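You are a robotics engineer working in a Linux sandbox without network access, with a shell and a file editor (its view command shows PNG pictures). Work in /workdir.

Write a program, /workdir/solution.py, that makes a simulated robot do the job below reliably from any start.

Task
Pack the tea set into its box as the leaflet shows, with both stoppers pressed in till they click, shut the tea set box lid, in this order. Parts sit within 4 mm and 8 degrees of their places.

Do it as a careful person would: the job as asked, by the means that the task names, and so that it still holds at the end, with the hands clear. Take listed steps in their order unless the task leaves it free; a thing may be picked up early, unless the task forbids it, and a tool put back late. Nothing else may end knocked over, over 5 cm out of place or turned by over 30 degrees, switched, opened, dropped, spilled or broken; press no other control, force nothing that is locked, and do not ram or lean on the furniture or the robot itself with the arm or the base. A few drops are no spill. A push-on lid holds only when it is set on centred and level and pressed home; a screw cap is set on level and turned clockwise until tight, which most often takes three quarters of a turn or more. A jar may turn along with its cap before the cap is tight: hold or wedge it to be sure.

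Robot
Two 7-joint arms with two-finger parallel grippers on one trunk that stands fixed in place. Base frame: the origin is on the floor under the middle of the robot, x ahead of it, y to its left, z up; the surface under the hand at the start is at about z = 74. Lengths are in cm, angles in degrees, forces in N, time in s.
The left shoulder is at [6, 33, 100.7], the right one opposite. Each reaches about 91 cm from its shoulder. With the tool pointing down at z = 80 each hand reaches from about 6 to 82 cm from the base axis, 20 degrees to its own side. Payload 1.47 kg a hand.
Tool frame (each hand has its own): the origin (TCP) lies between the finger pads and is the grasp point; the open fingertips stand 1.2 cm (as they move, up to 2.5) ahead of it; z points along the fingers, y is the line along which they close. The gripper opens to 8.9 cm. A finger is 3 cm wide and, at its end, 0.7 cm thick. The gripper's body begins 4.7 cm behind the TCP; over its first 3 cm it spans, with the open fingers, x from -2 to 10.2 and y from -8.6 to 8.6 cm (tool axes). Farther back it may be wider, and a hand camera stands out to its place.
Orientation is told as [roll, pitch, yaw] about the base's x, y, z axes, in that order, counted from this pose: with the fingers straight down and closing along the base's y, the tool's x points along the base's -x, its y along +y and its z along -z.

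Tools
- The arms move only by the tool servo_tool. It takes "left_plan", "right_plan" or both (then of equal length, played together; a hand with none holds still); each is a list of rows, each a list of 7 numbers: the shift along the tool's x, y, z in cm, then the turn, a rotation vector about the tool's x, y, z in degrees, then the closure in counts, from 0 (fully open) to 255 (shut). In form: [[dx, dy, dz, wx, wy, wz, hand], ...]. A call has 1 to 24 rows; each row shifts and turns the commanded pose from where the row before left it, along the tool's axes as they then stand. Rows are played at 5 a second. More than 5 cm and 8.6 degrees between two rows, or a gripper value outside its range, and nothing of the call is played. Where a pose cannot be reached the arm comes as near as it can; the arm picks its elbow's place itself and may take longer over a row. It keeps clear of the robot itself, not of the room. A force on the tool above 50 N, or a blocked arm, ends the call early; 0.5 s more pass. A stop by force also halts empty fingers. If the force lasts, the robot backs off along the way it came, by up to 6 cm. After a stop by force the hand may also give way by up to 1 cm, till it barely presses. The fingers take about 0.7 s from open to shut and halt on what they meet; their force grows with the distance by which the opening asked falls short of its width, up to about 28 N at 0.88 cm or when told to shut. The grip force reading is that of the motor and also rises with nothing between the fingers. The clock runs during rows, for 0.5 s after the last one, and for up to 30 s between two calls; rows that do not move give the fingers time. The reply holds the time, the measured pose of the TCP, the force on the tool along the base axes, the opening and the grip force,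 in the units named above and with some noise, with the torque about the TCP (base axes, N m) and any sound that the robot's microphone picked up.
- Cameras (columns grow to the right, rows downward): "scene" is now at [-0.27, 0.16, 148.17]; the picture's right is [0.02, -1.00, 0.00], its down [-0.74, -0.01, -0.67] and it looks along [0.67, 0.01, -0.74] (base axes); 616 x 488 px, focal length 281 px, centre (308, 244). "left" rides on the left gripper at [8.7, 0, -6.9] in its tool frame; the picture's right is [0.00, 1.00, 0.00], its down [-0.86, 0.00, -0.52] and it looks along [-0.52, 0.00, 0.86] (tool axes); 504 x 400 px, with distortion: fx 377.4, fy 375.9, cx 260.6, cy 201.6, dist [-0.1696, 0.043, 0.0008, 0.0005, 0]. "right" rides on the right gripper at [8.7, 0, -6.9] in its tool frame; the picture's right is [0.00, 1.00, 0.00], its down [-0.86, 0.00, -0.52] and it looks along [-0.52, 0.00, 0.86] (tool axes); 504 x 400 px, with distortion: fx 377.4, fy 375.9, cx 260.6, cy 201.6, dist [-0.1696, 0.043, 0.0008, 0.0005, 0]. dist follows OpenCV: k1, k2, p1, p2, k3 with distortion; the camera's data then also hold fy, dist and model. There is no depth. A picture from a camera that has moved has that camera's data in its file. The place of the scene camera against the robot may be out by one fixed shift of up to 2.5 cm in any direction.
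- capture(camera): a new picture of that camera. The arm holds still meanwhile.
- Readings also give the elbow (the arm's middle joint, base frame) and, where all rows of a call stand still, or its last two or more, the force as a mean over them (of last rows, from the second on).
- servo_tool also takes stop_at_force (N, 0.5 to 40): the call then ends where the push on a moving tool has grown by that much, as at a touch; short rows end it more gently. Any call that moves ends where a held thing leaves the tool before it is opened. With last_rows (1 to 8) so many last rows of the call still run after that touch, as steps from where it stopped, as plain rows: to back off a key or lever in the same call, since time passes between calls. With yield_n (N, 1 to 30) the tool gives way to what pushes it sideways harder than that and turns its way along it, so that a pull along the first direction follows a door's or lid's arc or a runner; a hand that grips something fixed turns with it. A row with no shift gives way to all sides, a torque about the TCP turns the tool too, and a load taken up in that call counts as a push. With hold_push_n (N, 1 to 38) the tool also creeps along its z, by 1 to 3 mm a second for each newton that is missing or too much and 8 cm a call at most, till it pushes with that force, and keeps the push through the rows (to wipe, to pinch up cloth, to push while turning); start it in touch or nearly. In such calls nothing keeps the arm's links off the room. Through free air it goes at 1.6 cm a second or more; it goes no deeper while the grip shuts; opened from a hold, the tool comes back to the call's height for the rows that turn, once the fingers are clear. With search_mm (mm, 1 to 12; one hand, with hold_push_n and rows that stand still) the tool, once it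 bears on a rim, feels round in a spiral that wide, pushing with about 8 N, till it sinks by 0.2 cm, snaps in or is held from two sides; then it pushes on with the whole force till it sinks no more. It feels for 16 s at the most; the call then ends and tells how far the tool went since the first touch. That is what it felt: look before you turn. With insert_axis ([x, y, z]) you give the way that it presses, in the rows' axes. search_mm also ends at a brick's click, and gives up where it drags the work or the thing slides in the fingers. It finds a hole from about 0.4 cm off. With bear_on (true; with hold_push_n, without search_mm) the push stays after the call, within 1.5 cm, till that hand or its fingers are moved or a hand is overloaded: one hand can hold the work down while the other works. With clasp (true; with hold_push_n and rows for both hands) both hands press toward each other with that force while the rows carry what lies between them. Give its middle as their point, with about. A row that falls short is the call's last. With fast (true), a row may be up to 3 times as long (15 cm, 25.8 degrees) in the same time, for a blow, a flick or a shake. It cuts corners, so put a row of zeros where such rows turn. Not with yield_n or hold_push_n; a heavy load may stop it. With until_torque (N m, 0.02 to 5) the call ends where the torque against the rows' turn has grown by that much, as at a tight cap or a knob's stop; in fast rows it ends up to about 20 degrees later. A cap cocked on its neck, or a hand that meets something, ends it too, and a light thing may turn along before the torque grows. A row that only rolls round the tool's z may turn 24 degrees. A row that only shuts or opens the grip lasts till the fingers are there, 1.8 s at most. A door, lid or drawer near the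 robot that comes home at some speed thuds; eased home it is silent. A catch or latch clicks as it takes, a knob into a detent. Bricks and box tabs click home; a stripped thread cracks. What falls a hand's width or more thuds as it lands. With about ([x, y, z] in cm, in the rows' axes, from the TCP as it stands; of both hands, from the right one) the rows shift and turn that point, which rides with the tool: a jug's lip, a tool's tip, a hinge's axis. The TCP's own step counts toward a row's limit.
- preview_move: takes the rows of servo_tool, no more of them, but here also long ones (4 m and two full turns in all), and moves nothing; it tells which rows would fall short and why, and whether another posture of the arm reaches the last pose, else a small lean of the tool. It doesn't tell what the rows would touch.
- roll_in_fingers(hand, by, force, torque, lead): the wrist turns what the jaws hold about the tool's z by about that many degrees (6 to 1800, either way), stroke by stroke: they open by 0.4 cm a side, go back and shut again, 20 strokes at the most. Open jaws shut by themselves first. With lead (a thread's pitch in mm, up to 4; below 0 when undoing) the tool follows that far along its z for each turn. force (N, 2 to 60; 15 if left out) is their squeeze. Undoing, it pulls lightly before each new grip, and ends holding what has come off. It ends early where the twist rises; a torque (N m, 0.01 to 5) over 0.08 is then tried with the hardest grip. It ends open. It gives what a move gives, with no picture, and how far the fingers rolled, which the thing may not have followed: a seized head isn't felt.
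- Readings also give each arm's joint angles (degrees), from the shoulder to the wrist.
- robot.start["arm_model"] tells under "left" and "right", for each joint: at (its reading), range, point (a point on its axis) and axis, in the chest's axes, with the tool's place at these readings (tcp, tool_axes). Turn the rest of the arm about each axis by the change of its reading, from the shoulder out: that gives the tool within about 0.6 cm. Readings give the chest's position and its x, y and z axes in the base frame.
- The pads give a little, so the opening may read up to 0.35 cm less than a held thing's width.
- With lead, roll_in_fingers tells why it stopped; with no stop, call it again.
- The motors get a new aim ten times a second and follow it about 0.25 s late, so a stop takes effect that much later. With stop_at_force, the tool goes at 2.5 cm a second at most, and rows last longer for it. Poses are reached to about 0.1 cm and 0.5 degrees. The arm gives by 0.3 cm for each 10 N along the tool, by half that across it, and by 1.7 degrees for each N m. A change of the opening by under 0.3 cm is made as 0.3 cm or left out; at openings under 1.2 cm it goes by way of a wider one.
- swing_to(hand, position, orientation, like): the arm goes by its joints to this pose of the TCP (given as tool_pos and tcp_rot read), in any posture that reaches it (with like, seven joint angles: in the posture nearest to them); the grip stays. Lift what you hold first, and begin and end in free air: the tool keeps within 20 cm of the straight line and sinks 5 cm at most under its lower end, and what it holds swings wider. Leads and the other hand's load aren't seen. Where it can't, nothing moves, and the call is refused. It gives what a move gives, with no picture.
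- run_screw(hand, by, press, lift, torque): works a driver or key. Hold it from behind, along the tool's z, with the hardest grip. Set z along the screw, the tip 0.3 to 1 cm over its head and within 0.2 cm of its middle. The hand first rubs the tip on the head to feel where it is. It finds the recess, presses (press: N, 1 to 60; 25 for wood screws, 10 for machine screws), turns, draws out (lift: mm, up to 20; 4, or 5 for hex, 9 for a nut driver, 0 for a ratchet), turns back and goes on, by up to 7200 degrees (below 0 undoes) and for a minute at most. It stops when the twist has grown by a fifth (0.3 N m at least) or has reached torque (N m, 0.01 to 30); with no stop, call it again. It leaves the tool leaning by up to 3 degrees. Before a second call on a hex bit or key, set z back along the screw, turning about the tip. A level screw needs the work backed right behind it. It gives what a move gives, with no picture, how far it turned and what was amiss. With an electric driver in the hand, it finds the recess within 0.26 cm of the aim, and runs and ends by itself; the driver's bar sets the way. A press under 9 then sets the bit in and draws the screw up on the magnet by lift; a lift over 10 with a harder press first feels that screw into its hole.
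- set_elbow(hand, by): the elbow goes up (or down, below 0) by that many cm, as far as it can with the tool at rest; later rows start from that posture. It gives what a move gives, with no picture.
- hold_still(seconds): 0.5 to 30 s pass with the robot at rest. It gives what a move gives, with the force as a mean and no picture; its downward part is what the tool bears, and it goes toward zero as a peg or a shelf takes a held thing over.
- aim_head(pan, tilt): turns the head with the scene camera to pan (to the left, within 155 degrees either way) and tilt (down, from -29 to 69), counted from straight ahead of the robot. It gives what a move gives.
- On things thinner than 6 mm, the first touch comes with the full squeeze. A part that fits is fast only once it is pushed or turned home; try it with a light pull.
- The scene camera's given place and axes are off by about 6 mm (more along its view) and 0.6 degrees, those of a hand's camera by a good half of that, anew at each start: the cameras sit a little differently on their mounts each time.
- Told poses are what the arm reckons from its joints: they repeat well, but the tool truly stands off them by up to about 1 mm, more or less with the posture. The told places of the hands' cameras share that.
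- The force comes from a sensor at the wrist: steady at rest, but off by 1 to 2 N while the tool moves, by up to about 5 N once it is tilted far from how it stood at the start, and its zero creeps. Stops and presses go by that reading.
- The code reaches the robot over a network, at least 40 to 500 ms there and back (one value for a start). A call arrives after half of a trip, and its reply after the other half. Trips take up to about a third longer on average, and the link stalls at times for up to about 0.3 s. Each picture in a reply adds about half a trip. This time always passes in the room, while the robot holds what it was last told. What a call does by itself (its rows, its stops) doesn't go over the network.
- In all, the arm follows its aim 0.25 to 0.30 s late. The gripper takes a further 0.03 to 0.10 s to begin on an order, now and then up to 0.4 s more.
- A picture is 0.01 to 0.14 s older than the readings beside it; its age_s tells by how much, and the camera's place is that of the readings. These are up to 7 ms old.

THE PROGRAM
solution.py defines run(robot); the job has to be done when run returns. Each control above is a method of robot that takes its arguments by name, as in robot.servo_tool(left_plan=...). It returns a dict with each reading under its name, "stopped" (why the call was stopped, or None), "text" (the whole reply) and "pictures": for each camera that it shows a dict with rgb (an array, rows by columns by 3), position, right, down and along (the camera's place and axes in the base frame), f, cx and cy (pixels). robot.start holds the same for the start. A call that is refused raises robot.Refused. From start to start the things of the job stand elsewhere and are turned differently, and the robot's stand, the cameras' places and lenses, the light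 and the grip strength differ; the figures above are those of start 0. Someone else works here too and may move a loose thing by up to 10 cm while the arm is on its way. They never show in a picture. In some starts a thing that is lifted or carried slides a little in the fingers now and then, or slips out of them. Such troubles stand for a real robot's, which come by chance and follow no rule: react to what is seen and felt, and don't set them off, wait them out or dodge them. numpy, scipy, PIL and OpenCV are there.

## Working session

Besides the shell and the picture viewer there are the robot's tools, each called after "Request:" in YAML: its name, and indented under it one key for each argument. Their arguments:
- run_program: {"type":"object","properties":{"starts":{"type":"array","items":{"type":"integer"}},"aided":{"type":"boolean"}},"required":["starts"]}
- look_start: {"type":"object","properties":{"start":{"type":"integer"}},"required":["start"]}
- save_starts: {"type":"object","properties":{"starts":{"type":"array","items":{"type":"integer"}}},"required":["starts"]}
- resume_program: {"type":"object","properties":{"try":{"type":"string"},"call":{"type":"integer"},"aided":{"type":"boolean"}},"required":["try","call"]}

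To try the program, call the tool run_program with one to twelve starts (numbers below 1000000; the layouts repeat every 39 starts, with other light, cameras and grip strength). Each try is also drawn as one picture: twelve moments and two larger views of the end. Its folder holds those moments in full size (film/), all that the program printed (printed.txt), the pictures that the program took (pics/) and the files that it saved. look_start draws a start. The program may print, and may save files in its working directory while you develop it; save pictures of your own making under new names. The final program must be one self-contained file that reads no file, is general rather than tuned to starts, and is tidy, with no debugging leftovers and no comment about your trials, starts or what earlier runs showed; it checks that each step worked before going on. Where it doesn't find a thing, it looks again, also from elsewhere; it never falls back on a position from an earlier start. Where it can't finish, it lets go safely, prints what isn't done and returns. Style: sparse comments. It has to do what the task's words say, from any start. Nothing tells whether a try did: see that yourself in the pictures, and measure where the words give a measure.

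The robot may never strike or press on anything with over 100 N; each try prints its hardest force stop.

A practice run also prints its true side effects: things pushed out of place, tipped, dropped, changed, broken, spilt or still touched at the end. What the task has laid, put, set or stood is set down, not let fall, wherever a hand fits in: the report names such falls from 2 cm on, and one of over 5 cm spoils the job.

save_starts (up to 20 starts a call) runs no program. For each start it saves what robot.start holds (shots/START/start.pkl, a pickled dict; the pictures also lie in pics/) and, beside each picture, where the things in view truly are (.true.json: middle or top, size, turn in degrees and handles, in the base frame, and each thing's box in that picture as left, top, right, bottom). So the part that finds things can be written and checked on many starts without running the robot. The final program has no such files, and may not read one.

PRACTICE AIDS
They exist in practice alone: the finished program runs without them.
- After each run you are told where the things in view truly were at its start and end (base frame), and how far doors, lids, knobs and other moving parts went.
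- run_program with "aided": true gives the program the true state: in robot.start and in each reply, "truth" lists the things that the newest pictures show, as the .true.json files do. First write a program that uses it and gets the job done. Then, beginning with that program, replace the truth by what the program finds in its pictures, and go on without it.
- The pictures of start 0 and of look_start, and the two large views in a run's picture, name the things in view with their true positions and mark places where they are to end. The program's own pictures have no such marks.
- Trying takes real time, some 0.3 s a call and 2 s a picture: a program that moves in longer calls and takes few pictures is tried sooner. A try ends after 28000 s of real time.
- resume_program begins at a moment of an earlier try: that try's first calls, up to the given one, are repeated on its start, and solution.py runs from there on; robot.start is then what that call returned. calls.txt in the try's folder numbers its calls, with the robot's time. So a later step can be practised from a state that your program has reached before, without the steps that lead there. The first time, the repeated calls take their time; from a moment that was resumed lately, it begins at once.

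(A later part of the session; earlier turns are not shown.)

View /workdir/runs/068_start261/film.png

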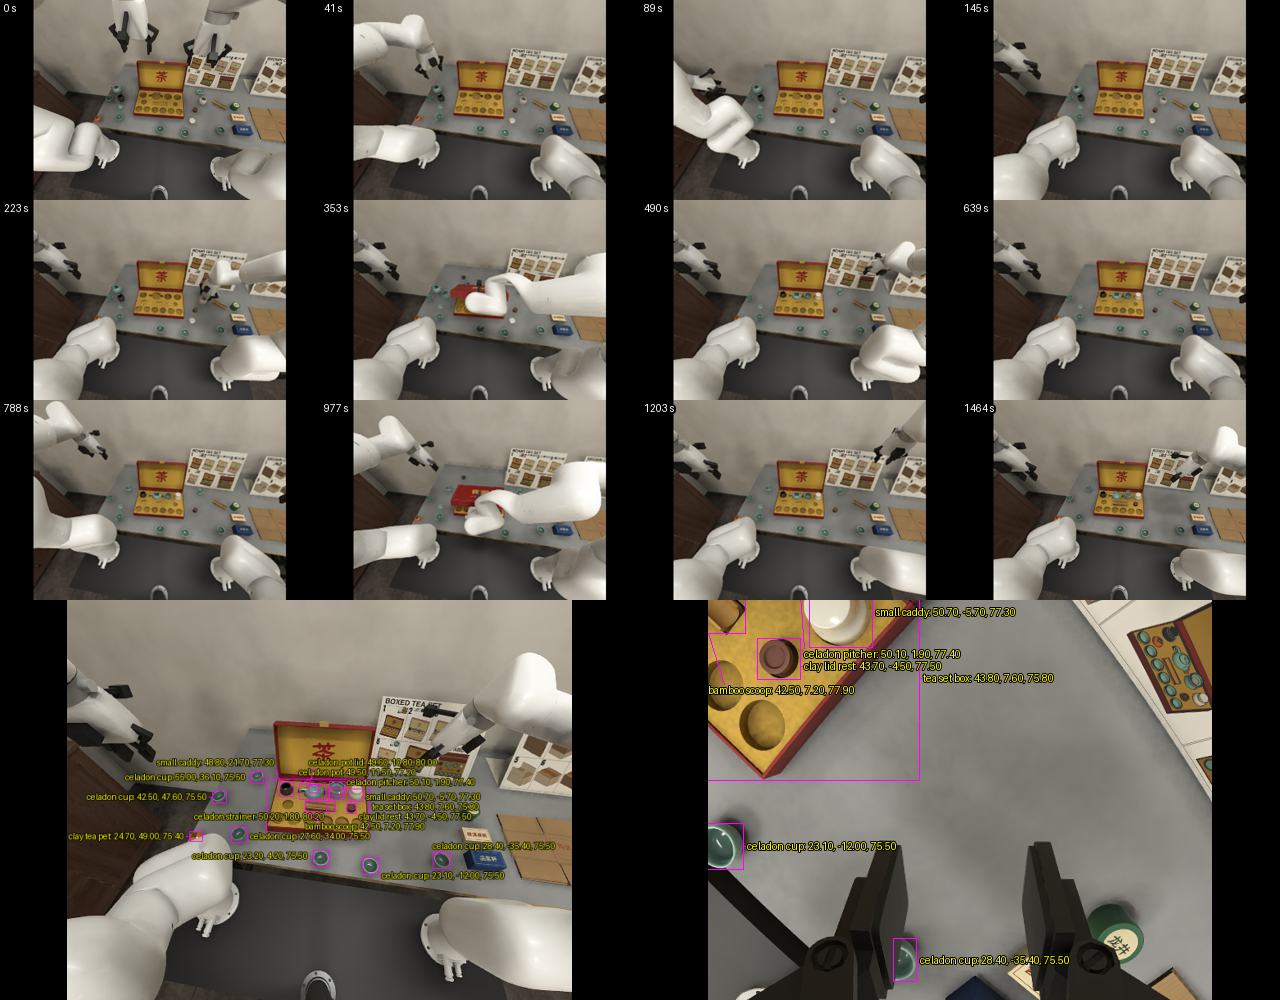

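```bash
cd /workdir/dev; ./py v1.py 068_start261 0.9 75 79 90 92 96 97; cat > w3.py <<'E'
from pics import *
import sys
P=pics('068_start261')
for i in (75,76,79,90,91,92,96,97):
    p=P[i]
    print(i,p['side'],p['tool'][:3,3].round(1),[t['centre'] for t in p['truth'] if 'stopper' in t['name']],[(k,T[:3,3].round(1)) for k,T,s in p['parts'] if k=='black stopper'])
E
./py w3.py
```

```text
75 left [56.7 29.6 90.6] [] []
76 left [61.7 21.6 82.2] [] [('black stopper', array([70.8, 26.7, 74. ]))]
79 left [71.2 26.9 81.7] [] [('black stopper', array([70.8, 26.7, 74. ]))]
90 left [54.8 22.9 90.7] [] []
91 right [ 58.1   8.6 105.1] [] [('black stopper', array([70.7, 26.7, 74. ]))]
92 left [71.1 26.9 81.7] [] [('black stopper', array([70.7, 26.7, 74. ]))]
96 left [73.8 28.1 98.6] [] [('black stopper', array([71. , 26.6, 74. ]))]
97 left [71.4 26.9 81.7] [] [('black stopper', array([71. , 26.7, 74. ]))]
```

View /workdir/dev/v.png

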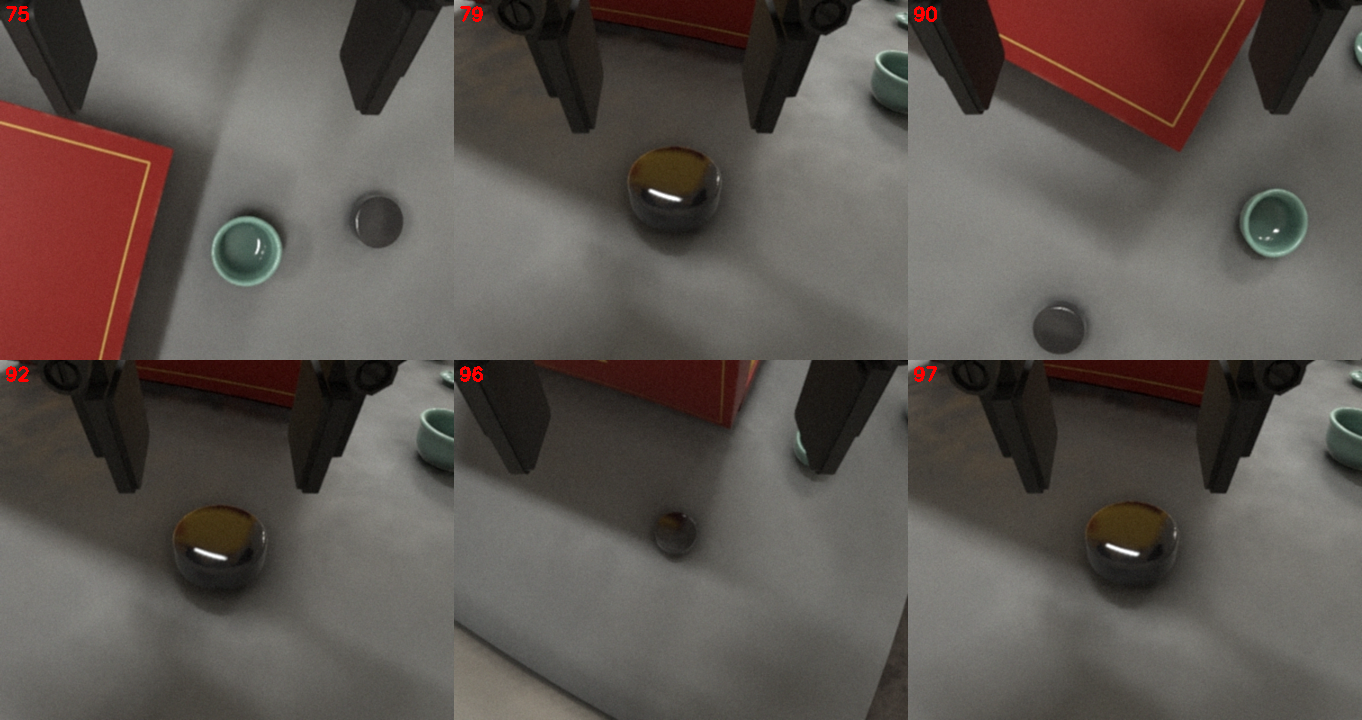

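```bash
cd /workdir/dev; sed -n '/^def likeness/,/^def detect/p' ../src/c_vision.py; sed -n '/^def colour_match/,/^$/p;/^COLOURS/,/^$/p' ../src/*.py; grep -n "def " ../src/c_vision.py | tr '\n' ' '; sed -n '/    def note/,/    def strays/p' ../src/e_world.py
```

```text
def likeness(view, kind, pose):
    """How much the picture looks like this kind at this pose, and the share of its outline in view."""
    edges = silhouette(view, kind, pose)
    pixels, normals = on_screen(view, edges, pose)
    shown = view.shows(apply(pose, edges[:, 0]))
    if shown.sum() < 12:
        return 0.0, 0.0
    pixels, normals, scale = pixels[shown], normals[shown], float(view.scale(pose[:3, 3]))

    def crisp(pixels, normals):
        return crispness(view, pixels, normals, max(1.5, 0.08 * scale)).mean()

    def around(*distances):
        return np.nan_to_num(view.sample(pixels[:, None] + normals[:, None] * np.c_[list(distances)] * scale), nan=4.0)

    inside, outside = around(-0.2, -0.4, -0.6), around(max(0.3, 3.5 / scale))
    table = np.percentile(around(1.0, 1.5)[..., 2], 65)
    heart = view.sample(view.project(apply(pose, circle(*kind.heart[:2], 16))))
    runs_on = coloured(outside, kind.colour, inside[..., 2].mean() + 0.4 if kind.colour == 'black' else table)
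    sharp = crisp(pixels, normals)
    signs = np.array([sharp, crisp(*on_screen(view, kind.inner, pose)) if kind.rings else sharp,
                      coloured(inside, kind.colour, table).mean(), 1 - runs_on.mean(),
                      (norm(outside[..., :2]) < 0.1).mean(), coloured(heart, kind.heart[2], table).mean()])
    return float(np.prod((0.1 + 0.9 * signs)**[0.75, 0.15, 0.3, 0.6, 0.25, 0.35])), shown.mean()


def patches(view, colours, scale):
    """For each colour: its patches in the picture, and how deep in one each pixel lies."""
    tone = cv2.GaussianBlur(view.tone, (0, 0), 1.2)
    shrink = max(1.0, scale / 2)
    small = cv2.resize(np.clip(40 * tone[..., 2], 0, 255).astype(np.uint8), None, fx=1 / shrink, fy=1 / shrink)
    table = cv2.resize(cv2.medianBlur(small, 29), tuple(view.size.tolist())) / 40
    for colour in colours:
        mask = coloured(tone, colour, table) & (view.covered == 0)
        mask = cv2.morphologyEx(mask.astype(np.uint8), cv2.MORPH_OPEN, np.ones((3, 3)))
        mask = cv2.morphologyEx(mask, cv2.MORPH_CLOSE, np.ones((int(0.4 * scale) | 1,) * 2))
        holes, count = ndimage.label(mask == 0)
        mask[(np.bincount(holes.ravel(), minlength=count + 1) < 22 * scale**2)[holes]] = 1
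        depth = cv2.distanceTransform(np.pad(mask, 1), cv2.DIST_L2, 5)[1:-1, 1:-1]
        yield colour, mask, cv2.GaussianBlur(depth, (0, 0), 1.5)


def blobs(view, floor=TABLE):
    """(kind, pose) for each patch of colour that could be a part standing at this height."""
    scale, found = float(view.scale(view.point_at(view.centre, floor)[0])), []
    for colour, mask, depth in patches(view, dict.fromkeys(kind.patch[0] for kind in KINDS), scale):
        peaks = np.argwhere((depth == ndimage.maximum_filter(depth, int(2 * scale))) & (depth > 0.5 * scale)
                            & (depth < 6 * scale))
        labels, taken = ndimage.label(mask)[0], []
        for row, column in sorted(peaks.tolist(), key=lambda p: -depth[p[0], p[1]]):
            point, turn = view.point_at([column, row], floor + 1.8)[0], 0.0
            if colour == 'bamboo':
                patch = view.point_at(np.argwhere(labels == labels[row, column])[::5, ::-1], floor + 1)
                if len(patch) < 5 or norm(np.ptp(patch, axis=0)) > 18:
                    continue
                point, turn = patch.mean(0), bearing(np.linalg.eigh(np.cov(patch[:, :2].T))[1][:, 1])
            if view.shows(point[None])[0] and all(norm(point - other) > 2.0 for other in taken):
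                taken.append(point)
                for kind in (kind for kind in KINDS if kind.patch[0] == colour):
                    x, y, _ = view.point_at(view.project(point), floor + kind.patch[1])[0]
                    found.append((kind, frame((x, y, floor), turn)))
    return found


def placings(views, kind, turns, cells):
    """For each turn, the pose with its middle at that cell where its outline best rings the kind's colour."""
    middle, scores = cells.mean(0), np.zeros((len(turns), len(cells)))
    poses = [frame(middle) @ turn @ frame(-UP * kind.height / 2) for turn in turns]
    for view in views:
        scale = float(view.scale(middle))
        (_, mask, _), = patches(view, [kind.colour], scale)
        mask = cv2.GaussianBlur(mask.astype(np.float32), (0, 0), 0.15 * scale)
        for score, pose in zip(scores, poses):
            pixels, normals = on_screen(view, silhouette(view, kind, pose, 28), pose)
            shape = (pixels - view.project(middle)) / scale
            pixels = view.project(cells)[:, None] + shape * view.scale(cells)[:, None, None]
            inside, outside = (view.sample(pixels + side * scale * normals, mask, 0) for side in (-0.35, 0.35))
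            score += (inside - outside + np.minimum(contrast(view, pixels, normals, 0.35 * scale), 0.5)).mean(1)
    return [frame(cells[score.argmax()] - middle) @ pose for score, pose in zip(scores, poses)]


def any_way_up(views, kind, starts, spread, spans):
    """The poses to which a fallen part settles from these starts, and how well each fits the views."""
    def facing(view, pose):
        toward = view.position - apply(pose, UP * kind.height)
        return max(toward @ pose[:3, 2] / norm(toward), 0)

    def edges_at(view, pose):
        return np.r_[silhouette(view, kind, pose), kind.inner[::2] if facing(view, pose) > 0.6 else NO_EDGES]

    def sign(view, pose):
        edges, scale = silhouette(view, kind, pose), float(view.scale(pose[:3, 3]))
        pixels, normals = on_screen(view, edges[view.shows(apply(pose, edges[:, 0]))], pose)
        if len(pixels) < 12:
            return 0.0
        table = np.percentile(np.nan_to_num(view.sample(pixels + 1.2 * scale * normals)[:, 2], nan=4.0), 65)
        top = view.sample(view.project(apply(pose, circle(*kind.heart[:2], 16))))
        heart = coloured(top, kind.heart[2], table).mean()
        inside = coloured(view.sample(pixels - 0.4 * scale * normals), kind.colour, table).mean()
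        sharp = crispness(view, pixels, normals, max(1.5, 0.08 * scale)).mean()
        return sharp * inside**0.2 * (1 + facing(view, pose) * (heart - 0.5) / 2)

    for start in starts:
        axes = frame(apply(start, UP * kind.height / 2))
        pose, agree = fit(views, edges_at, start, spread, spans, axes=axes)
        yield pose, agree * np.mean([sign(view, pose) for view in views]) * (1.15 - lean_of(pose) / 500)


def leanings(kind, leans):
    """Turns that lay the part over by each of these angles, in all directions."""
    return [frame(turn=turn) @ frame(turn=(0, lean, 0))
            for lean in leans for turn in range(0, 360, 360 if kind.round and lean in (0, 180) else 30)]


def search(view, edges, pose, reach, width, turns=(0,), brighter_outside=False):
    """The pose on a grid around the given one whose edges lie on the strongest steps."""
    shifts = np.arange(-reach, reach + 1e-6, 1.2 * width)
    poses = pose @ np.array([frame((x, y, 0), a) for x, y, a in grid(shifts, shifts, turns)])
    pixels, normals = on_screen(view, edges[view.shows(apply(pose, edges[:, 0]))], poses)
    normals = normals * max(2.0, width * float(view.scale(pose[:3, 3])))
    change = view.sample(pixels + normals) - view.sample(pixels - normals)
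    score = np.clip(np.nan_to_num(change[..., 2] if brighter_outside else step_size(change)), -0.1, 0.3)
    return poses[score.sum(1).argmax()]


@dataclass
class Sighting:
    kind: Kind
    pose: np.ndarray
    score: float
    shown: float


def judge(view, guesses):
    """Sightings for those of the guesses (kind, pose on the table) that the picture bears out."""
    sightings = []
    for kind, pose in guesses:
        pose = search(view, np.r_[silhouette(view, kind, pose, 32), kind.inner[::2]], pose, 1.3, 0.16,
                      (0,) if kind.round else (-5, 0, 5))
        if likeness(view, kind, pose)[0] > 0.15:
            pose, agree = fit_part([view], kind, pose, (1, 1, 0, 0, 0, 0 if kind.round else 10), (0.3, 0.2, 0.15))
            score, shown = likeness(view, kind, pose)
            score *= np.sqrt(agree) * min(1, shown / 0.7) * FAINT.get(kind, 1)
            if shown > 0.55 and score > 0.3:
                sightings.append(Sighting(kind, pose, score, shown))
    return sightings


def detect(view, sightings):
COLOURS = {
    'celadon': [((0, 56), (0.1, 0.4), ANY)],
    'orange': [((124, 152), (0.42, 1.4), ANY)],
    'clay': [((143, 167), (0.14, 0.45), (-1.3, -0.1))],
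    'bamboo': [((110, 128), (0.33, 0.78), ANY)],
    'white': [((70, 140), (0.035, 0.17), (-0.25, 9)), GLARE],
    'black': [(ANY, (0, 0.13), (-9, -0.25)), MIRRORED_BOX],
    'gloss': [(ANY, (0, 0.3), (-1.25, -0.3)), MIRRORED_BOX],
    'glare': [GLARE],
    'mesh': [(ANY, (0, 0.11), (-0.5, 9))],
    'leaf': [((50, 115), (0.15, 0.7), ANY), GLARE],
    'shade': [(ANY, ANY, (-9, -0.2))],
    'hollow': [(ANY, (0, 0.15), (-9, -0.85))],
}
NO_EDGES = np.zeros((0, 2, 3))

8:    def __init__(self, picture, balance=(0, 0)): 24:    def mount(self, eye): 27:    def but(self, **changes): 33:    def position(self): 36:    def depth(self, points): 39:    def scale(self, points): 42:    def project(self, points): 50:    def point_at(self, pixels, z): 56:    def sample(self, pixels, image=None, outside=np.nan): 63:    def cover_balls(self, centres, radii): 68:    def paint(self, points, image, value=1, grow=0): 75:    def shows(self, points): 79:def in_sight(eye, points, solids): 91:def step_size(difference): 95:def silhouette(view, kind, pose, n=56): 111:def on_screen(view, edges, pose): 118:def contrast(view, pixels, normals, reach): 122:def find_edges(view, edges, pose, span, brighter_outside=False): 142:def misfit(view, pose, found): 147:def adjust(residuals, x, spread, softness): 160:def fit(views, edges_at, pose, spread, spans, brighter_outside=False, axes=None): 168:    def shift(x): 171:    def residuals(x): 185:def marks_of(view, kind, pose): 201:def inner_edges(view, kind, pose): 211:def fit_part(views, kind, pose, spread, spans, marks=False, axes=None): 212:    def edges_at(view, T): 218:def crispness(view, pixels, normals, reach, full=0.1): 224:def turn_of(view, kind, pose): 228:    def match(turned): 247:def coloured(tone, colour, table): 254:def likeness(view, kind, pose):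 263:    def crisp(pixels, normals): 266:    def around(*distances): 280:def patches(view, colours, scale): 296:def blobs(view, floor=TABLE): 318:def placings(views, kind, turns, cells): 335:def any_way_up(views, kind, starts, spread, spans): 337:    def facing(view, pose): 341:    def edges_at(view, pose): 344:    def sign(view, pose): 362:def leanings(kind, leans): 368:def search(view, edges, pose, reach, width, turns=(0,), brighter_outside=False): 387:def judge(view, guesses): 402:def detect(view, sightings): 404:    def rank(one): 421:def foam_edges(view, box): 429:def find_pockets(view, box, reach): 435:def follow_box(view, box): 437:    def settle(start): 449:def follow_lid(view, box, angle, span): 459:def fit_mount(views, boxes): 464:    def placed(x): 469:    def residuals(x):     def note(self, view):
        """Enter what a picture shows: the parts on the table, and where it is bare."""
        guesses = [(kind, pose) for kind, pose in blobs(view)
                   if self.on_table(pose[:3, 3]) and view.depth(pose[:3, 3]) < 50]
        expected = [part for part in self.loose()
                    if self.on_table(part.at) and not part.toppled and self.in_view(view, part.at[None])[0]]
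        sightings = [one for one in judge(view, guesses + [(part.kind, part.pose) for part in expected])
                     if self.on_table(one.pose[:3, 3], 0.5)
                     and not within(one.pose[:3, 3], [part for part in self.parts if part.toppled])
                     and all(kind is not one.kind or norm(at - one.pose[:3, 3]) > 1.5 for kind, at in self.mirages)]
        found = []
        for group in detect(view, sightings):
            best = group[0]
            others = [part for part in self.loose() if part not in found]
            part = min(others, key=lambda other: norm(other.at - best.pose[:3, 3]), default=None)
            if part is None or norm(part.at - best.pose[:3, 3]) > 2.5:
                if (best.shown < 0.85 and best.score < 0.7) or (best.score < 0.6 and not self.missing()[best.kind]):
                    continue
                part = Part(best.kind, best.pose)
                self.parts.append(part)
            self.update(part, view, group)
            found.append(part)
        self.seen = np.where(self.in_view(view, self.cells), np.maximum(self.seen, 0) + 1, self.seen)
        for part in expected:
            if part not in found:
                part.trust -= 0.25
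                gone = view.scale(part.at) > 0.4 * part.weight and likeness(view, part.kind, part.pose)[0] < 0.12
                if gone or part.trust < 0:
                    self.forget(part, 14 if part.sure else 0)
        self.bare |= view.shows(self.cells) & (norm(view.sample(view.project(self.cells))[:, :2]) < 0.09)
        for part in self.loose():
            for top, r in part.columns():
                self.bare |= norm((self.cells - top)[:, :2]) < r + 1.5 + 0.5 * (top[2] - TABLE)
        taken = (self.on_table(self.cells, 1.5) & ~self.bare).reshape(self.SHAPE)
        taken = ndimage.binary_opening(taken, np.ones((3, 3)))
        taken[0, 0] = True
        self.clutter = np.maximum(ndimage.distance_transform_edt(~taken) - 1, 0)

    def update(self, part, view, sightings):
        shown = max(one.shown for one in sightings)
        weight = shown**2 * float(view.scale(part.at))
        for one in sightings:
            part.votes[one.kind] = part.votes.get(one.kind, 0) + one.score * weight**2
        kind = max(part.votes, key=part.votes.get)
        pose, score = next(((one.pose, one.score) for one in sightings if one.kind is kind), (None, 0))
        if pose is None:
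            part.trust -= 0.25
            return
        if kind is not part.kind or norm(pose[:3, 3] - part.at) > 1.0:
            part.kind, part.trust, part.weight, part.turn_weight = kind, 0, 0, 0
        part.trust = min(part.trust + score - 0.3, 1.5)
        if weight > 0.8 * part.weight:
            part.pose, part.weight = frame(pose[:3, 3], yaw_of(pose if kind is SCOOP else part.pose)), weight
        if len(kind.marks):
            turned, clarity = turn_of(view, kind, pose)
            part.turn_to(yaw_of(turned), clarity * shown**2)

    def strays(self, views, kind):
```

```bash
cd /workdir/dev; grep -n "MIRRORED_BOX =\|GLARE =" ../src/*.py; sed -n '/^def coloured/,/^$/p' ../src/c_vision.py; sed -n '/^def stopper/,/^$/p' ../src/a_models.py; sed -n '/    def forget/,/^$/p' ../src/e_world.py; cat pics.py | head -30; cat > w4.py <<'E'
from pics import *
import sol_all as S
P=pics('068_start261')
def signs(view, kind, pose):
    got={}
    pr=np.prod
    class N:
        def __getattr__(s,k): return getattr(np,k)
        def prod(s,x): got['s']=(np.asarray(x)**(1/np.array([0.75, 0.15, 0.3, 0.6, 0.25, 0.35]))-0.1)/0.9; return pr(x)
    S.np=N(); r=S.likeness(view,kind,pose); S.np=np
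    return round(r[0],2),got['s'].round(2)
for i in (79,92,97,96):
    p=P[i];v=mkview(p);T=[T for k,T,s in p['parts'] if k=='black stopper'][0];k=BLACK_STOPPER
    T2=search(v, np.r_[silhouette(v, k, T, 32), k.inner[::2]], T, 1.3, 0.16)
    T3,agree=fit_part([v], k, T2, (1, 1, 0, 0, 0, 0), (0.3, 0.2, 0.15))
    print(i,T[:2,3].round(2),T2[:2,3].round(2),signs(v,k,T2),T3[:2,3].round(2),round(agree,2),signs(v,k,T3),[(o.kind.name,round(o.score,2)) for o in judge(v,[(k,T),(BLACK_CADDY,T)])])
    t=v.sample(v.project(apply(T3,circle(*k.heart[:2],8))));print(np.c_[np.degrees(np.arctan2(t[:,1],t[:,0]))%360,norm(t[:,:2]),t[:,2]].round(2).tolist())
E
./py w4.py
```

```text
../src/a_models.py:146:GLARE, MIRRORED_BOX = (ANY, (0, 0.13), (0.15, 9)), ((110, 190), (0.1, 0.7), (-1.3, -0.45))
def coloured(tone, colour, table):
    """Which samples have this colour, given the brightness of the table around them."""
    measures = bearing(tone) % 360, norm(tone[..., :2]), tone[..., 2] - table
    return np.any([np.all([(low <= value) & (value < high) for value, (low, high) in zip(measures, ranges)], 0)
                   for ranges in COLOURS[colour]], 0)

def stopper(colour):
    return Kind(f'{colour} stopper', colour, [(1.3, 0), (1.55, 0.8), (2.05, 0.82), (2.05, 1.97), (1.98, 2.05),
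                                              (1.0, 2.2)], 4.05, 1.05, 1.7,
                (1.0, 2.2, 'gloss' if colour == 'black' else 'glare'))

    def forget(self, part, radius):
        """The part is not where it was: the table around has to be looked at again."""
        if part in self.parts:
            self.parts.remove(part)
        self.seen[norm((self.cells - part.at)[:, :2]) < radius] = -1

from load import *
import pickle,glob
def pics(run):
    P=pickle.load(open(glob.glob(f"/workdir/runs/{run}"+("" if "start" in run else "*")+f"/pics.pkl")[0],'rb'))
    for p in P: p['pic']['rgb']=cv2.imdecode(p['pic']['rgb'],1)
    return P
def mkview(p,eye=None):
    v=View(p['pic'],p['balance'] if p['balance'] is not None else (0,0))
    if p['side']!='scene':
        v.mount(p['eye'] if eye is None else eye); b=finger_balls(p['opening']); v.cover_balls(apply(p['tool'],b[:,:3]),b[:,3]+0.4)
    return v
class Canvas:
    def __init__(s,p,k=2): s.k=k; s.im=cv2.resize(p['pic']['rgb'][...,::-1],None,fx=k,fy=k,interpolation=cv2.INTER_CUBIC)
    def dots(s,px,c,r=1):
        for x in np.reshape(px,(-1,2)):
            if np.isfinite(x).all() and abs(x).max()<3000: cv2.circle(s.im,tuple((((x+0.5)*s.k-0.5)*16).round().astype(int).tolist()),int(r*16),c,-1,cv2.LINE_AA,4)
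    def out(s,t=''):
        im=np.ascontiguousarray(s.im[::-1,::-1]); cv2.putText(im,str(t),(5,20),0,0.6,(0,0,255),2); return im
def sheet(ims,cols,f='/workdir/dev/v.png'):
    ims=list(ims)
    while len(ims)%cols: ims.append(np.zeros_like(ims[0]))
    cv2.imwrite(f,np.vstack([np.hstack(ims[i:i+cols]) for i in range(0,len(ims),cols)]))
79 [70.79 26.71] [70.83 26.56] (0.23, array([0.79, 0.79, 0.51, 0.62, 0.84, 0.  ])) [70.73 26.59] 0.52 (0.21, array([0.77, 0.77, 0.45, 0.57, 0.8 , 0.  ])) []
[[112.63999938964844, 0.550000011920929, 4.0], [112.25, 0.5799999833106995, 4.03000020980835], [109.36000061035156, 0.6600000262260437, 4.0], [107.16000366210938, 0.699999988079071, 4.03000020980835], [111.26000213623047, 0.6800000071525574, 4.070000171661377], [108.43000030517578, 0.6899999976158142, 4.099999904632568], [109.91999816894531, 0.6800000071525574, 4.079999923706055], [108.36000061035156, 0.6600000262260437, 4.050000190734863]]
92 [70.73 26.74] [70.78 26.59] (0.21, array([0.76, 0.76, 0.44, 0.59, 0.8 , 0.  ])) [70.72 26.65] 0.57 (0.18, array([0.7 , 0.7 , 0.39, 0.54, 0.82, 0.  ])) []
[[110.63999938964844, 0.5799999833106995, 3.950000047683716], [112.0999984741211, 0.6100000143051147, 3.9800000190734863], [108.86000061035156, 0.6899999976158142, 3.950000047683716], [110.87000274658203, 0.6399999856948853, 4.03000020980835], [110.9800033569336, 0.6399999856948853, 4.0], [109.73999786376953, 0.6899999976158142, 4.019999980926514], [107.81999969482422, 0.7099999785423279, 4.010000228881836], [106.94000244140625, 0.7099999785423279, 3.990000009536743]]
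97 [71.01 26.67] [70.86 26.52] (0.18, array([0.64, 0.64, 0.41, 0.57, 0.8 , 0.  ])) [70.83 26.64] 0.34 (0.21, array([0.8 , 0.8 , 0.44, 0.52, 0.8 , 0.  ])) []
[[112.11000061035156, 0.550000011920929, 3.990000009536743], [112.69999694824219, 0.5899999737739563, 3.9800000190734863], [112.97000122070312, 0.5799999833106995, 4.03000020980835], [107.2300033569336, 0.699999988079071, 4.03000020980835], [110.2699966430664, 0.6299999952316284, 4.099999904632568], [108.33000183105469, 0.7200000286102295, 4.070000171661377], [109.72000122070312, 0.6700000166893005, 4.050000190734863], [110.06999969482422, 0.6200000047683716, 4.050000190734863]]
96 [71.04 26.6 ] [71.09 26.65] (0.66, array([0.75, 0.75, 0.98, 0.71, 0.96, 1.  ])) [71.01 26.68] 0.82 (0.66, array([0.76, 0.76, 0.98, 0.71, 0.98, 1.  ])) [('black stopper', np.float64(0.67))]
[[135.02999877929688, 0.05000000074505806, 3.9100000858306885], [114.8499984741211, 0.05000000074505806, 3.7899999618530273], [117.41000366210938, 0.07000000029802322, 3.7899999618530273], [165.91000366210938, 0.09000000357627869, 3.6600000858306885], [150.72000122070312, 0.33000001311302185, 3.440000057220459], [116.37999725341797, 0.49000000953674316, 3.740000009536743], [127.88999938964844, 0.25, 3.7200000286102295], [160.14999389648438, 0.10999999940395355, 3.8399999141693115]]
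```

```bash
cd /workdir/dev; cat > c56.py <<'E'
from ed import *
cut(G,'''            view = self.look(way.arm)
            hidden =''','''    def take(self, part, way):''','''            view = self.look(way.arm)
            hidden = not self.inspect(view, part, 0.7)
            if hidden or not (looks or part.turn_seen):
                view = self.close_up(part.at + UP * part.kind.height, 17, [view] * (part.kind is PITCHER))
                if not self.inspect(view, part, 0):
                    self.world.forget(part, 14)
                    self.world.note(view)
            if part.kind is not kind or part not in self.world.parts:
                raise Mishap(f'the {kind.name} is not where it was seen')
        return way

    def inspect(self, view, part, share):
        """Whether the view shows this share of the part's outline, and bears out what and where it is."""
        kind = part.kind
        if not self.world.on_table(part.at):
            self.measure([view], part, 0.02)
            return True
        sightings = judge(view, [(other, part.pose) for other in KINDS if other.colour == kind.colour])
        if (likeness(view, kind, part.pose)[1] < share
                or not any(one.kind is kind and one.score > 0.35 for one in sightings)):
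            return False
        part.weight = 0
        self.world.update(part, view, sightings)
        return True

''')
sub(G,'''        hidden = False
        for looks in range(5):''','''        kind, hidden = part.kind, False
        for looks in range(5):''')
sub(G,'''                raise Mishap(f'no grip for the {part.kind.name}')''','''                raise Mishap(f'no grip for the {kind.name}')''')
sub(G,"self.close_up(part.at + UP * part.kind.height, 17, [view] * (part.kind is PITCHER))","self.close_up(part.at + UP * kind.height, 17, [view] * (kind is PITCHER))")
E
python3 c56.py; grep -n "inspect" ../src/*.py trace.py stubs.py inject.py; sed -n '/def reach_for/,/def take(/p' ../src/g_job.py;  sh tr.sh 068_start261 846 866 200 | grep -v "settle box"
```

```text
../src/g_job.py:240:            hidden = not self.inspect(view, part, 0.7)
../src/g_job.py:243:                if not self.inspect(view, part, 0):
../src/g_job.py:250:    def inspect(self, view, part, share):
trace.py:46:    if sys._getframe(1).f_code.co_name == 'inspect': _say('    judge', [(v.kind.name, round(float(v.score), 2), round(float(v.shown), 2), (v.pose - guesses[0][1])[:2, 3].round(2).tolist()) for v in o])
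stubs.py:2:Packer.check_box=Packer.inspect=lambda *a:None
    def reach_for(self, part, target):
        """Bring a hand over the part and look at it from there. Gives the way to move it."""
        kind, hidden = part.kind, False
        for looks in range(5):
            way = self.planner.way(part, target, self.free_arms())
            if way is None:
                raise Mishap(f'no grip for the {kind.name}')
            hover = shifted(way.take, UP * HOVER)
            if looks and norm((way.arm.state - hover) * [1, 1, 1, 0.06, 0.06]) < 1.5:
                break
            self.travel(way.arm, hover, part.gape)
            if hidden or looks == 4:
                break
            view = self.look(way.arm)
            hidden = not self.inspect(view, part, 0.7)
            if hidden or not (looks or part.turn_seen):
                view = self.close_up(part.at + UP * kind.height, 17, [view] * (kind is PITCHER))
                if not self.inspect(view, part, 0):
                    self.world.forget(part, 14)
                    self.world.note(view)
            if part.kind is not kind or part not in self.world.parts:
                raise Mishap(f'the {kind.name} is not where it was seen')
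        return way

    def inspect(self, view, part, share):
        """Whether the view shows this share of the part's outline, and bears out what and where it is."""
        kind = part.kind
        if not self.world.on_table(part.at):
            self.measure([view], part, 0.02)
            return True
        sightings = judge(view, [(other, part.pose) for other in KINDS if other.colour == kind.colour])
        if (likeness(view, kind, part.pose)[1] < share
                or not any(one.kind is kind and one.score > 0.35 for one in sightings)):
            return False
        part.weight = 0
        self.world.update(part, view, sightings)
        return True

    def take(self, part, way):
846 1422 r pack>take>line 7 [50.15 -39.27 77.36] [-0.1 11.9 -121.5] F [-0.2 0.3 -0.4] o 4.23 0.0 
847 1423 r pack>take>grip 1 [50.15 -39.27 77.37] [0. 11.9 -121.5] F [-0.2 0.3 -0.3] o 2.99 23.7 
848 1425 r pack>take>line 6 [50.17 -39.26 81.4] [0. 11.9 -121.5] F [-0.4 0.3 -0.6] o 2.99 23.8 
849 1427 r go>swing_along>swing 0 [43.09 -21.46 83.39] [0.2 11.9 -122.2] F [-0.4 0. -0.6] o 2.99 23.0 
850 1428 r go>swing_along>swing 0 [40.88 -4.84 84.39] [-0.2 12.2 -85.6] F [-0.5 0. -0.8] o 2.99 23.5 
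851 1431 r go>swing_along>swing 0 [42.57 6.61 84.28] [0. 12.2 -86.3] F [-0.6 -0.3 -0.8] o 2.99 23.1 
852 PIC 145 right sight_load>look>look
 sight_load scoop agree 0.86 d [-0.08 -0.01 0.02] rot [-0.19 0.42 0.]
 <genexpr> scoop agree 0.94 d [-0.06 -0.01 0.02] rot [-0.02 0.6 -0.29]
 <genexpr> scoop agree 0.94 d [-0. 0.01 0.01] rot [-0.03 -0.1 -0.31]
 <genexpr> scoop agree 0.82 d [-0.06 0.01 0.22] rot [0.01 -0.61 -0.42]
 <genexpr> scoop agree 0.70 d [-0.06 -0. 0.28] rot [0.02 -0.59 0.23]
 <genexpr> scoop agree 0.68 d [-0.11 0. 0.08] rot [-0.01 -0.03 0.9]
853 1434 r put>align>line 4 [42.47 6.58 81.32] [0. 12.2 -86.3] F [-0.2 0. -1.] o 2.99 23.4 
854 1435 r put>feel_down>line 5 [42.48 6.57 80.42] [0. 12.2 -86.3] F [-0.4 -0.3 -0.7] o 2.97 23.5 
 ## feel_down (None, (0.02))
855 1436 r put>press_home>line 2 [42.46 6.67 80.26] [0. 12.2 -86.3] F [-0.7 -0.1 -0.8] o 2.97 23.3 
856 1438 r release>let_go>grip 1 [42.48 6.58 80.26] [-0.1 12.7 -86.4] F [-0.6 0.3 -0.7] o 4.16 0.1 
857 1439 r release>let_go>line 5 [42.49 6.63 84.32] [0. 12.7 -86.4] F [-0.5 -0.1 -0.7] o 4.16 0.1 
858 PIC 146 right sits_well>look>look
 measure scoop agree 0.92 d [-0.17 -0.01 0.14] rot [0.06 2.16 -0.23]
 measure scoop agree 0.84 d [0.04 0.09 -0.01] rot [-0.19 0.1 -0.21]
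 measure scoop agree 0.81 d [-0. -0.01 0.01] rot [-0.13 0. -0.2]
 measure scoop agree 0.78 d [0.03 -0.11 -0.] rot [-0.1 0.13 -0.16]
 measure scoop agree 0.93 d [0.04 0.09 -0.03] rot [0.2 -0.73 -0.19]
 measure scoop agree 0.93 d [0.04 -0. -0.03] rot [0.32 -0.9 -0.19]
 measure scoop agree 0.90 d [0.03 -0.1 -0.01] rot [0.15 -1.05 -0.09]
 measure scoop agree 0.90 d [-0.15 0.09 0.19] rot [0.17 1.54 -0.2]
 measure scoop agree 0.91 d [-0.15 -0.01 0.18] rot [-0.04 1.53 -0.21]
 measure scoop agree 0.88 d [-0.14 -0.1 0.16] rot [-0.1 1.59 -0.02]
 measure scoop agree 0.78 d [0.01 0.09 0.03] rot [0.42 1.9 -0.29]
 measure scoop agree 0.76 d [-0. 0. 0.04] rot [0.54 1.92 -0.16]
 measure scoop agree 0.69 d [0. -0.09 0.12] rot [0.04 1.18 0.29]
 measure scoop agree 0.76 d [0. 0.09 0.04] rot [0.11 1.16 -0.22]
 measure scoop agree 0.76 d [-0.01 -0.01 0.04] rot [-0.19 1.52 -0.02]
 measure scoop agree 0.72 d [-0.03 -0.09 0.12] rot [-0.41 0.98 0.38]
859 1442 r go>swing_along>swing 0 [42.08 6.84 85.05] [-0.2 9.7 -128.8] F [-0.4 0.3 -0.1] o 4.16 0.0 
860 1444 r go>swing_along>swing 0 [42.32 6.79 86.05] [0. 6.3 -172.] F [-0.1 0.5 -0.4] o 4.16 0.0 
861 1447 r go>swing_along>swing 0 [42.65 6.15 87.99] [-0.2 0.2 100.2] F [0. 0.2 -0.4] o 4.16 0.0 
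862 1448 r travel>go>grip 1 [42.66 6.15 87.99] [-0.2 0.2 100.3] F [0. 0.2 -0.3] o 8.88 0.1 
863 PIC 147 right close_up>look>look
 measure scoop agree 0.93 d [-0.22 0. 0.27] rot [0.32 3.09 -0.12]
 measure scoop agree 0.80 d [0.03 0.1 0.01] rot [0.16 -0.04 -0.16]
 measure scoop agree 0.79 d [-0.01 -0.01 -0.] rot [-0.19 -0.26 -0.13]
 measure scoop agree 0.76 d [0.05 -0.08 0.09] rot [0.26 -1.18 0.04]
 measure scoop agree 0.92 d [0.04 0.08 -0.03] rot [-0.82 0.09 -0.12]
 measure scoop agree 0.92 d [0.04 -0.02 -0.03] rot [-0.74 0.01 -0.12]
 measure scoop agree 0.89 d [0.04 -0.1 0.] rot [-0.18 -0.36 -0.01]
 measure scoop agree 0.73 d [-0.04 0.05 -0.05] rot [-0.62 -0.43 0.15]
 measure scoop agree 0.81 d [-0.07 -0.01 0.15] rot [-0.22 1.32 -0.08]
 measure scoop agree 0.78 d [-0.05 -0.1 0.08] rot [-0.4 0.91 -0.1]
 measure scoop agree 0.78 d [-0.04 0.1 0.01] rot [0.22 0.74 -0.08]
 measure scoop agree 0.75 d [-0.03 0.02 0.03] rot [0.71 0.96 0.06]
 measure scoop agree 0.73 d [-0.02 -0.07 0.11] rot [0.23 0.36 0.46]
 measure scoop agree 0.71 d [-0. 0.09 0.02] rot [0.13 -0.61 -0.03]
 measure scoop agree 0.72 d [-0.02 -0.01 0.07] rot [-0.38 0.73 0.03]
 measure scoop agree 0.72 d [-0.03 -0.08 0.13] rot [-0.7 0.7 0.57]
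 ## sits_well ('scoop', False, ([-0.22, 0. , 0.27, 0.32, 3.09, -0.12]), ('true', [-0.18, -0.02, 0.34], 'yaw', 1, 'tilt', 3, 'box', [0.13, 0.07]))
!! Setback: the scoop does not sit well
864 1450 r travel>go>grip 1 [42.66 6.15 87.99] [-0.2 0.2 100.3] F [0. 0.3 -0.4] o 4.21 0.1 
865 1452 r go>swing_along>swing 0 [42.42 6.7 84.49] [0. -11.8 93.6] F [-0.3 -0.3 -0.5] o 4.21 0.0 
866 PIC 148 right reach_for>look>look
 measure scoop agree 0.92 d [-0.02 -0. 0.] rot [0.11 -0.06 0.]
 measure scoop agree 0.88 d [0.13 0.11 -0.] rot [-0.24 -1.95 -0.24]
 measure scoop agree 0.85 d [0.09 0.01 -0.01] rot [-0.45 -1.91 -0.19]
 measure scoop agree 0.89 d [0.12 -0.08 -0.] rot [-0.41 -1.66 -0.17]
 measure scoop agree 0.93 d [0.06 0.13 0.] rot [0.33 0.01 -0.19]
 measure scoop agree 0.96 d [0.06 0.03 0.] rot [0.26 -0.03 -0.17]
 measure scoop agree 0.97 d [0.06 -0.07 0.] rot [0.15 -0.01 -0.16]
 measure scoop agree 0.72 d [0.06 0.09 0.] rot [-0.14 -1.38 -0.]
 measure scoop agree 0.72 d [0.01 0.01 0.01] rot [0.23 -0.09 0.03]
 measure scoop agree 0.81 d [-0.04 -0.07 0.01] rot [-0.09 0.39 -0.32]
 measure scoop agree 0.71 d [-0.04 0.1 0.] rot [0.54 0.76 -0.54]
 measure scoop agree 0.78 d [-0.08 0.01 -0.] rot [-0.33 1.21 -0.08]
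 measure scoop agree 0.77 d [-0.03 -0.09 0.] rot [-1.01 0.64 0.15]
 measure scoop agree 0.62 d [0.02 0.11 -0.] rot [1.14 -0.58 -0.39]
 measure scoop agree 0.74 d [-0.02 0.02 -0.01] rot [0.08 -0.31 0.21]
 measure scoop agree 0.68 d [-0.01 -0.08 0.] rot [-0.29 -0.37 0.32]
```

```bash
cd /workdir/dev; cat stubs.py | head -5; sed -i '2s/.*/Packer.check_box=lambda *a:None;Packer.inspect=lambda *a:True/' stubs.py; sed -i 's/pics=150/pics=220/' trace.py; grep -n "_LIMIT" trace.py | head -3; sh build.sh; python3 lint.py
```

```text
Part.turn_seen=True
Packer.check_box=Packer.inspect=lambda *a:None
Packer.sight_load=lambda p,arm,j:(p.look(arm),Part(arm.load.kind,arm.pose@arm.load.pose))
Packer.refit_box=lambda *a:True
Packer.sits_well=lambda p,v,part:True
19:            if len(_PICS) >= _LIMIT['pics']: raise _Abort
50:_LIMIT = dict(pics=220, prints=10)
55:    if _NP[0] == _LIMIT['prints']: _LIMIT['pics'] = 0; raise _Abort
once: ['__post_init__']
attr never read: []
undefined: set()
2657 lines; >120: 0 max 120 comments 65
```

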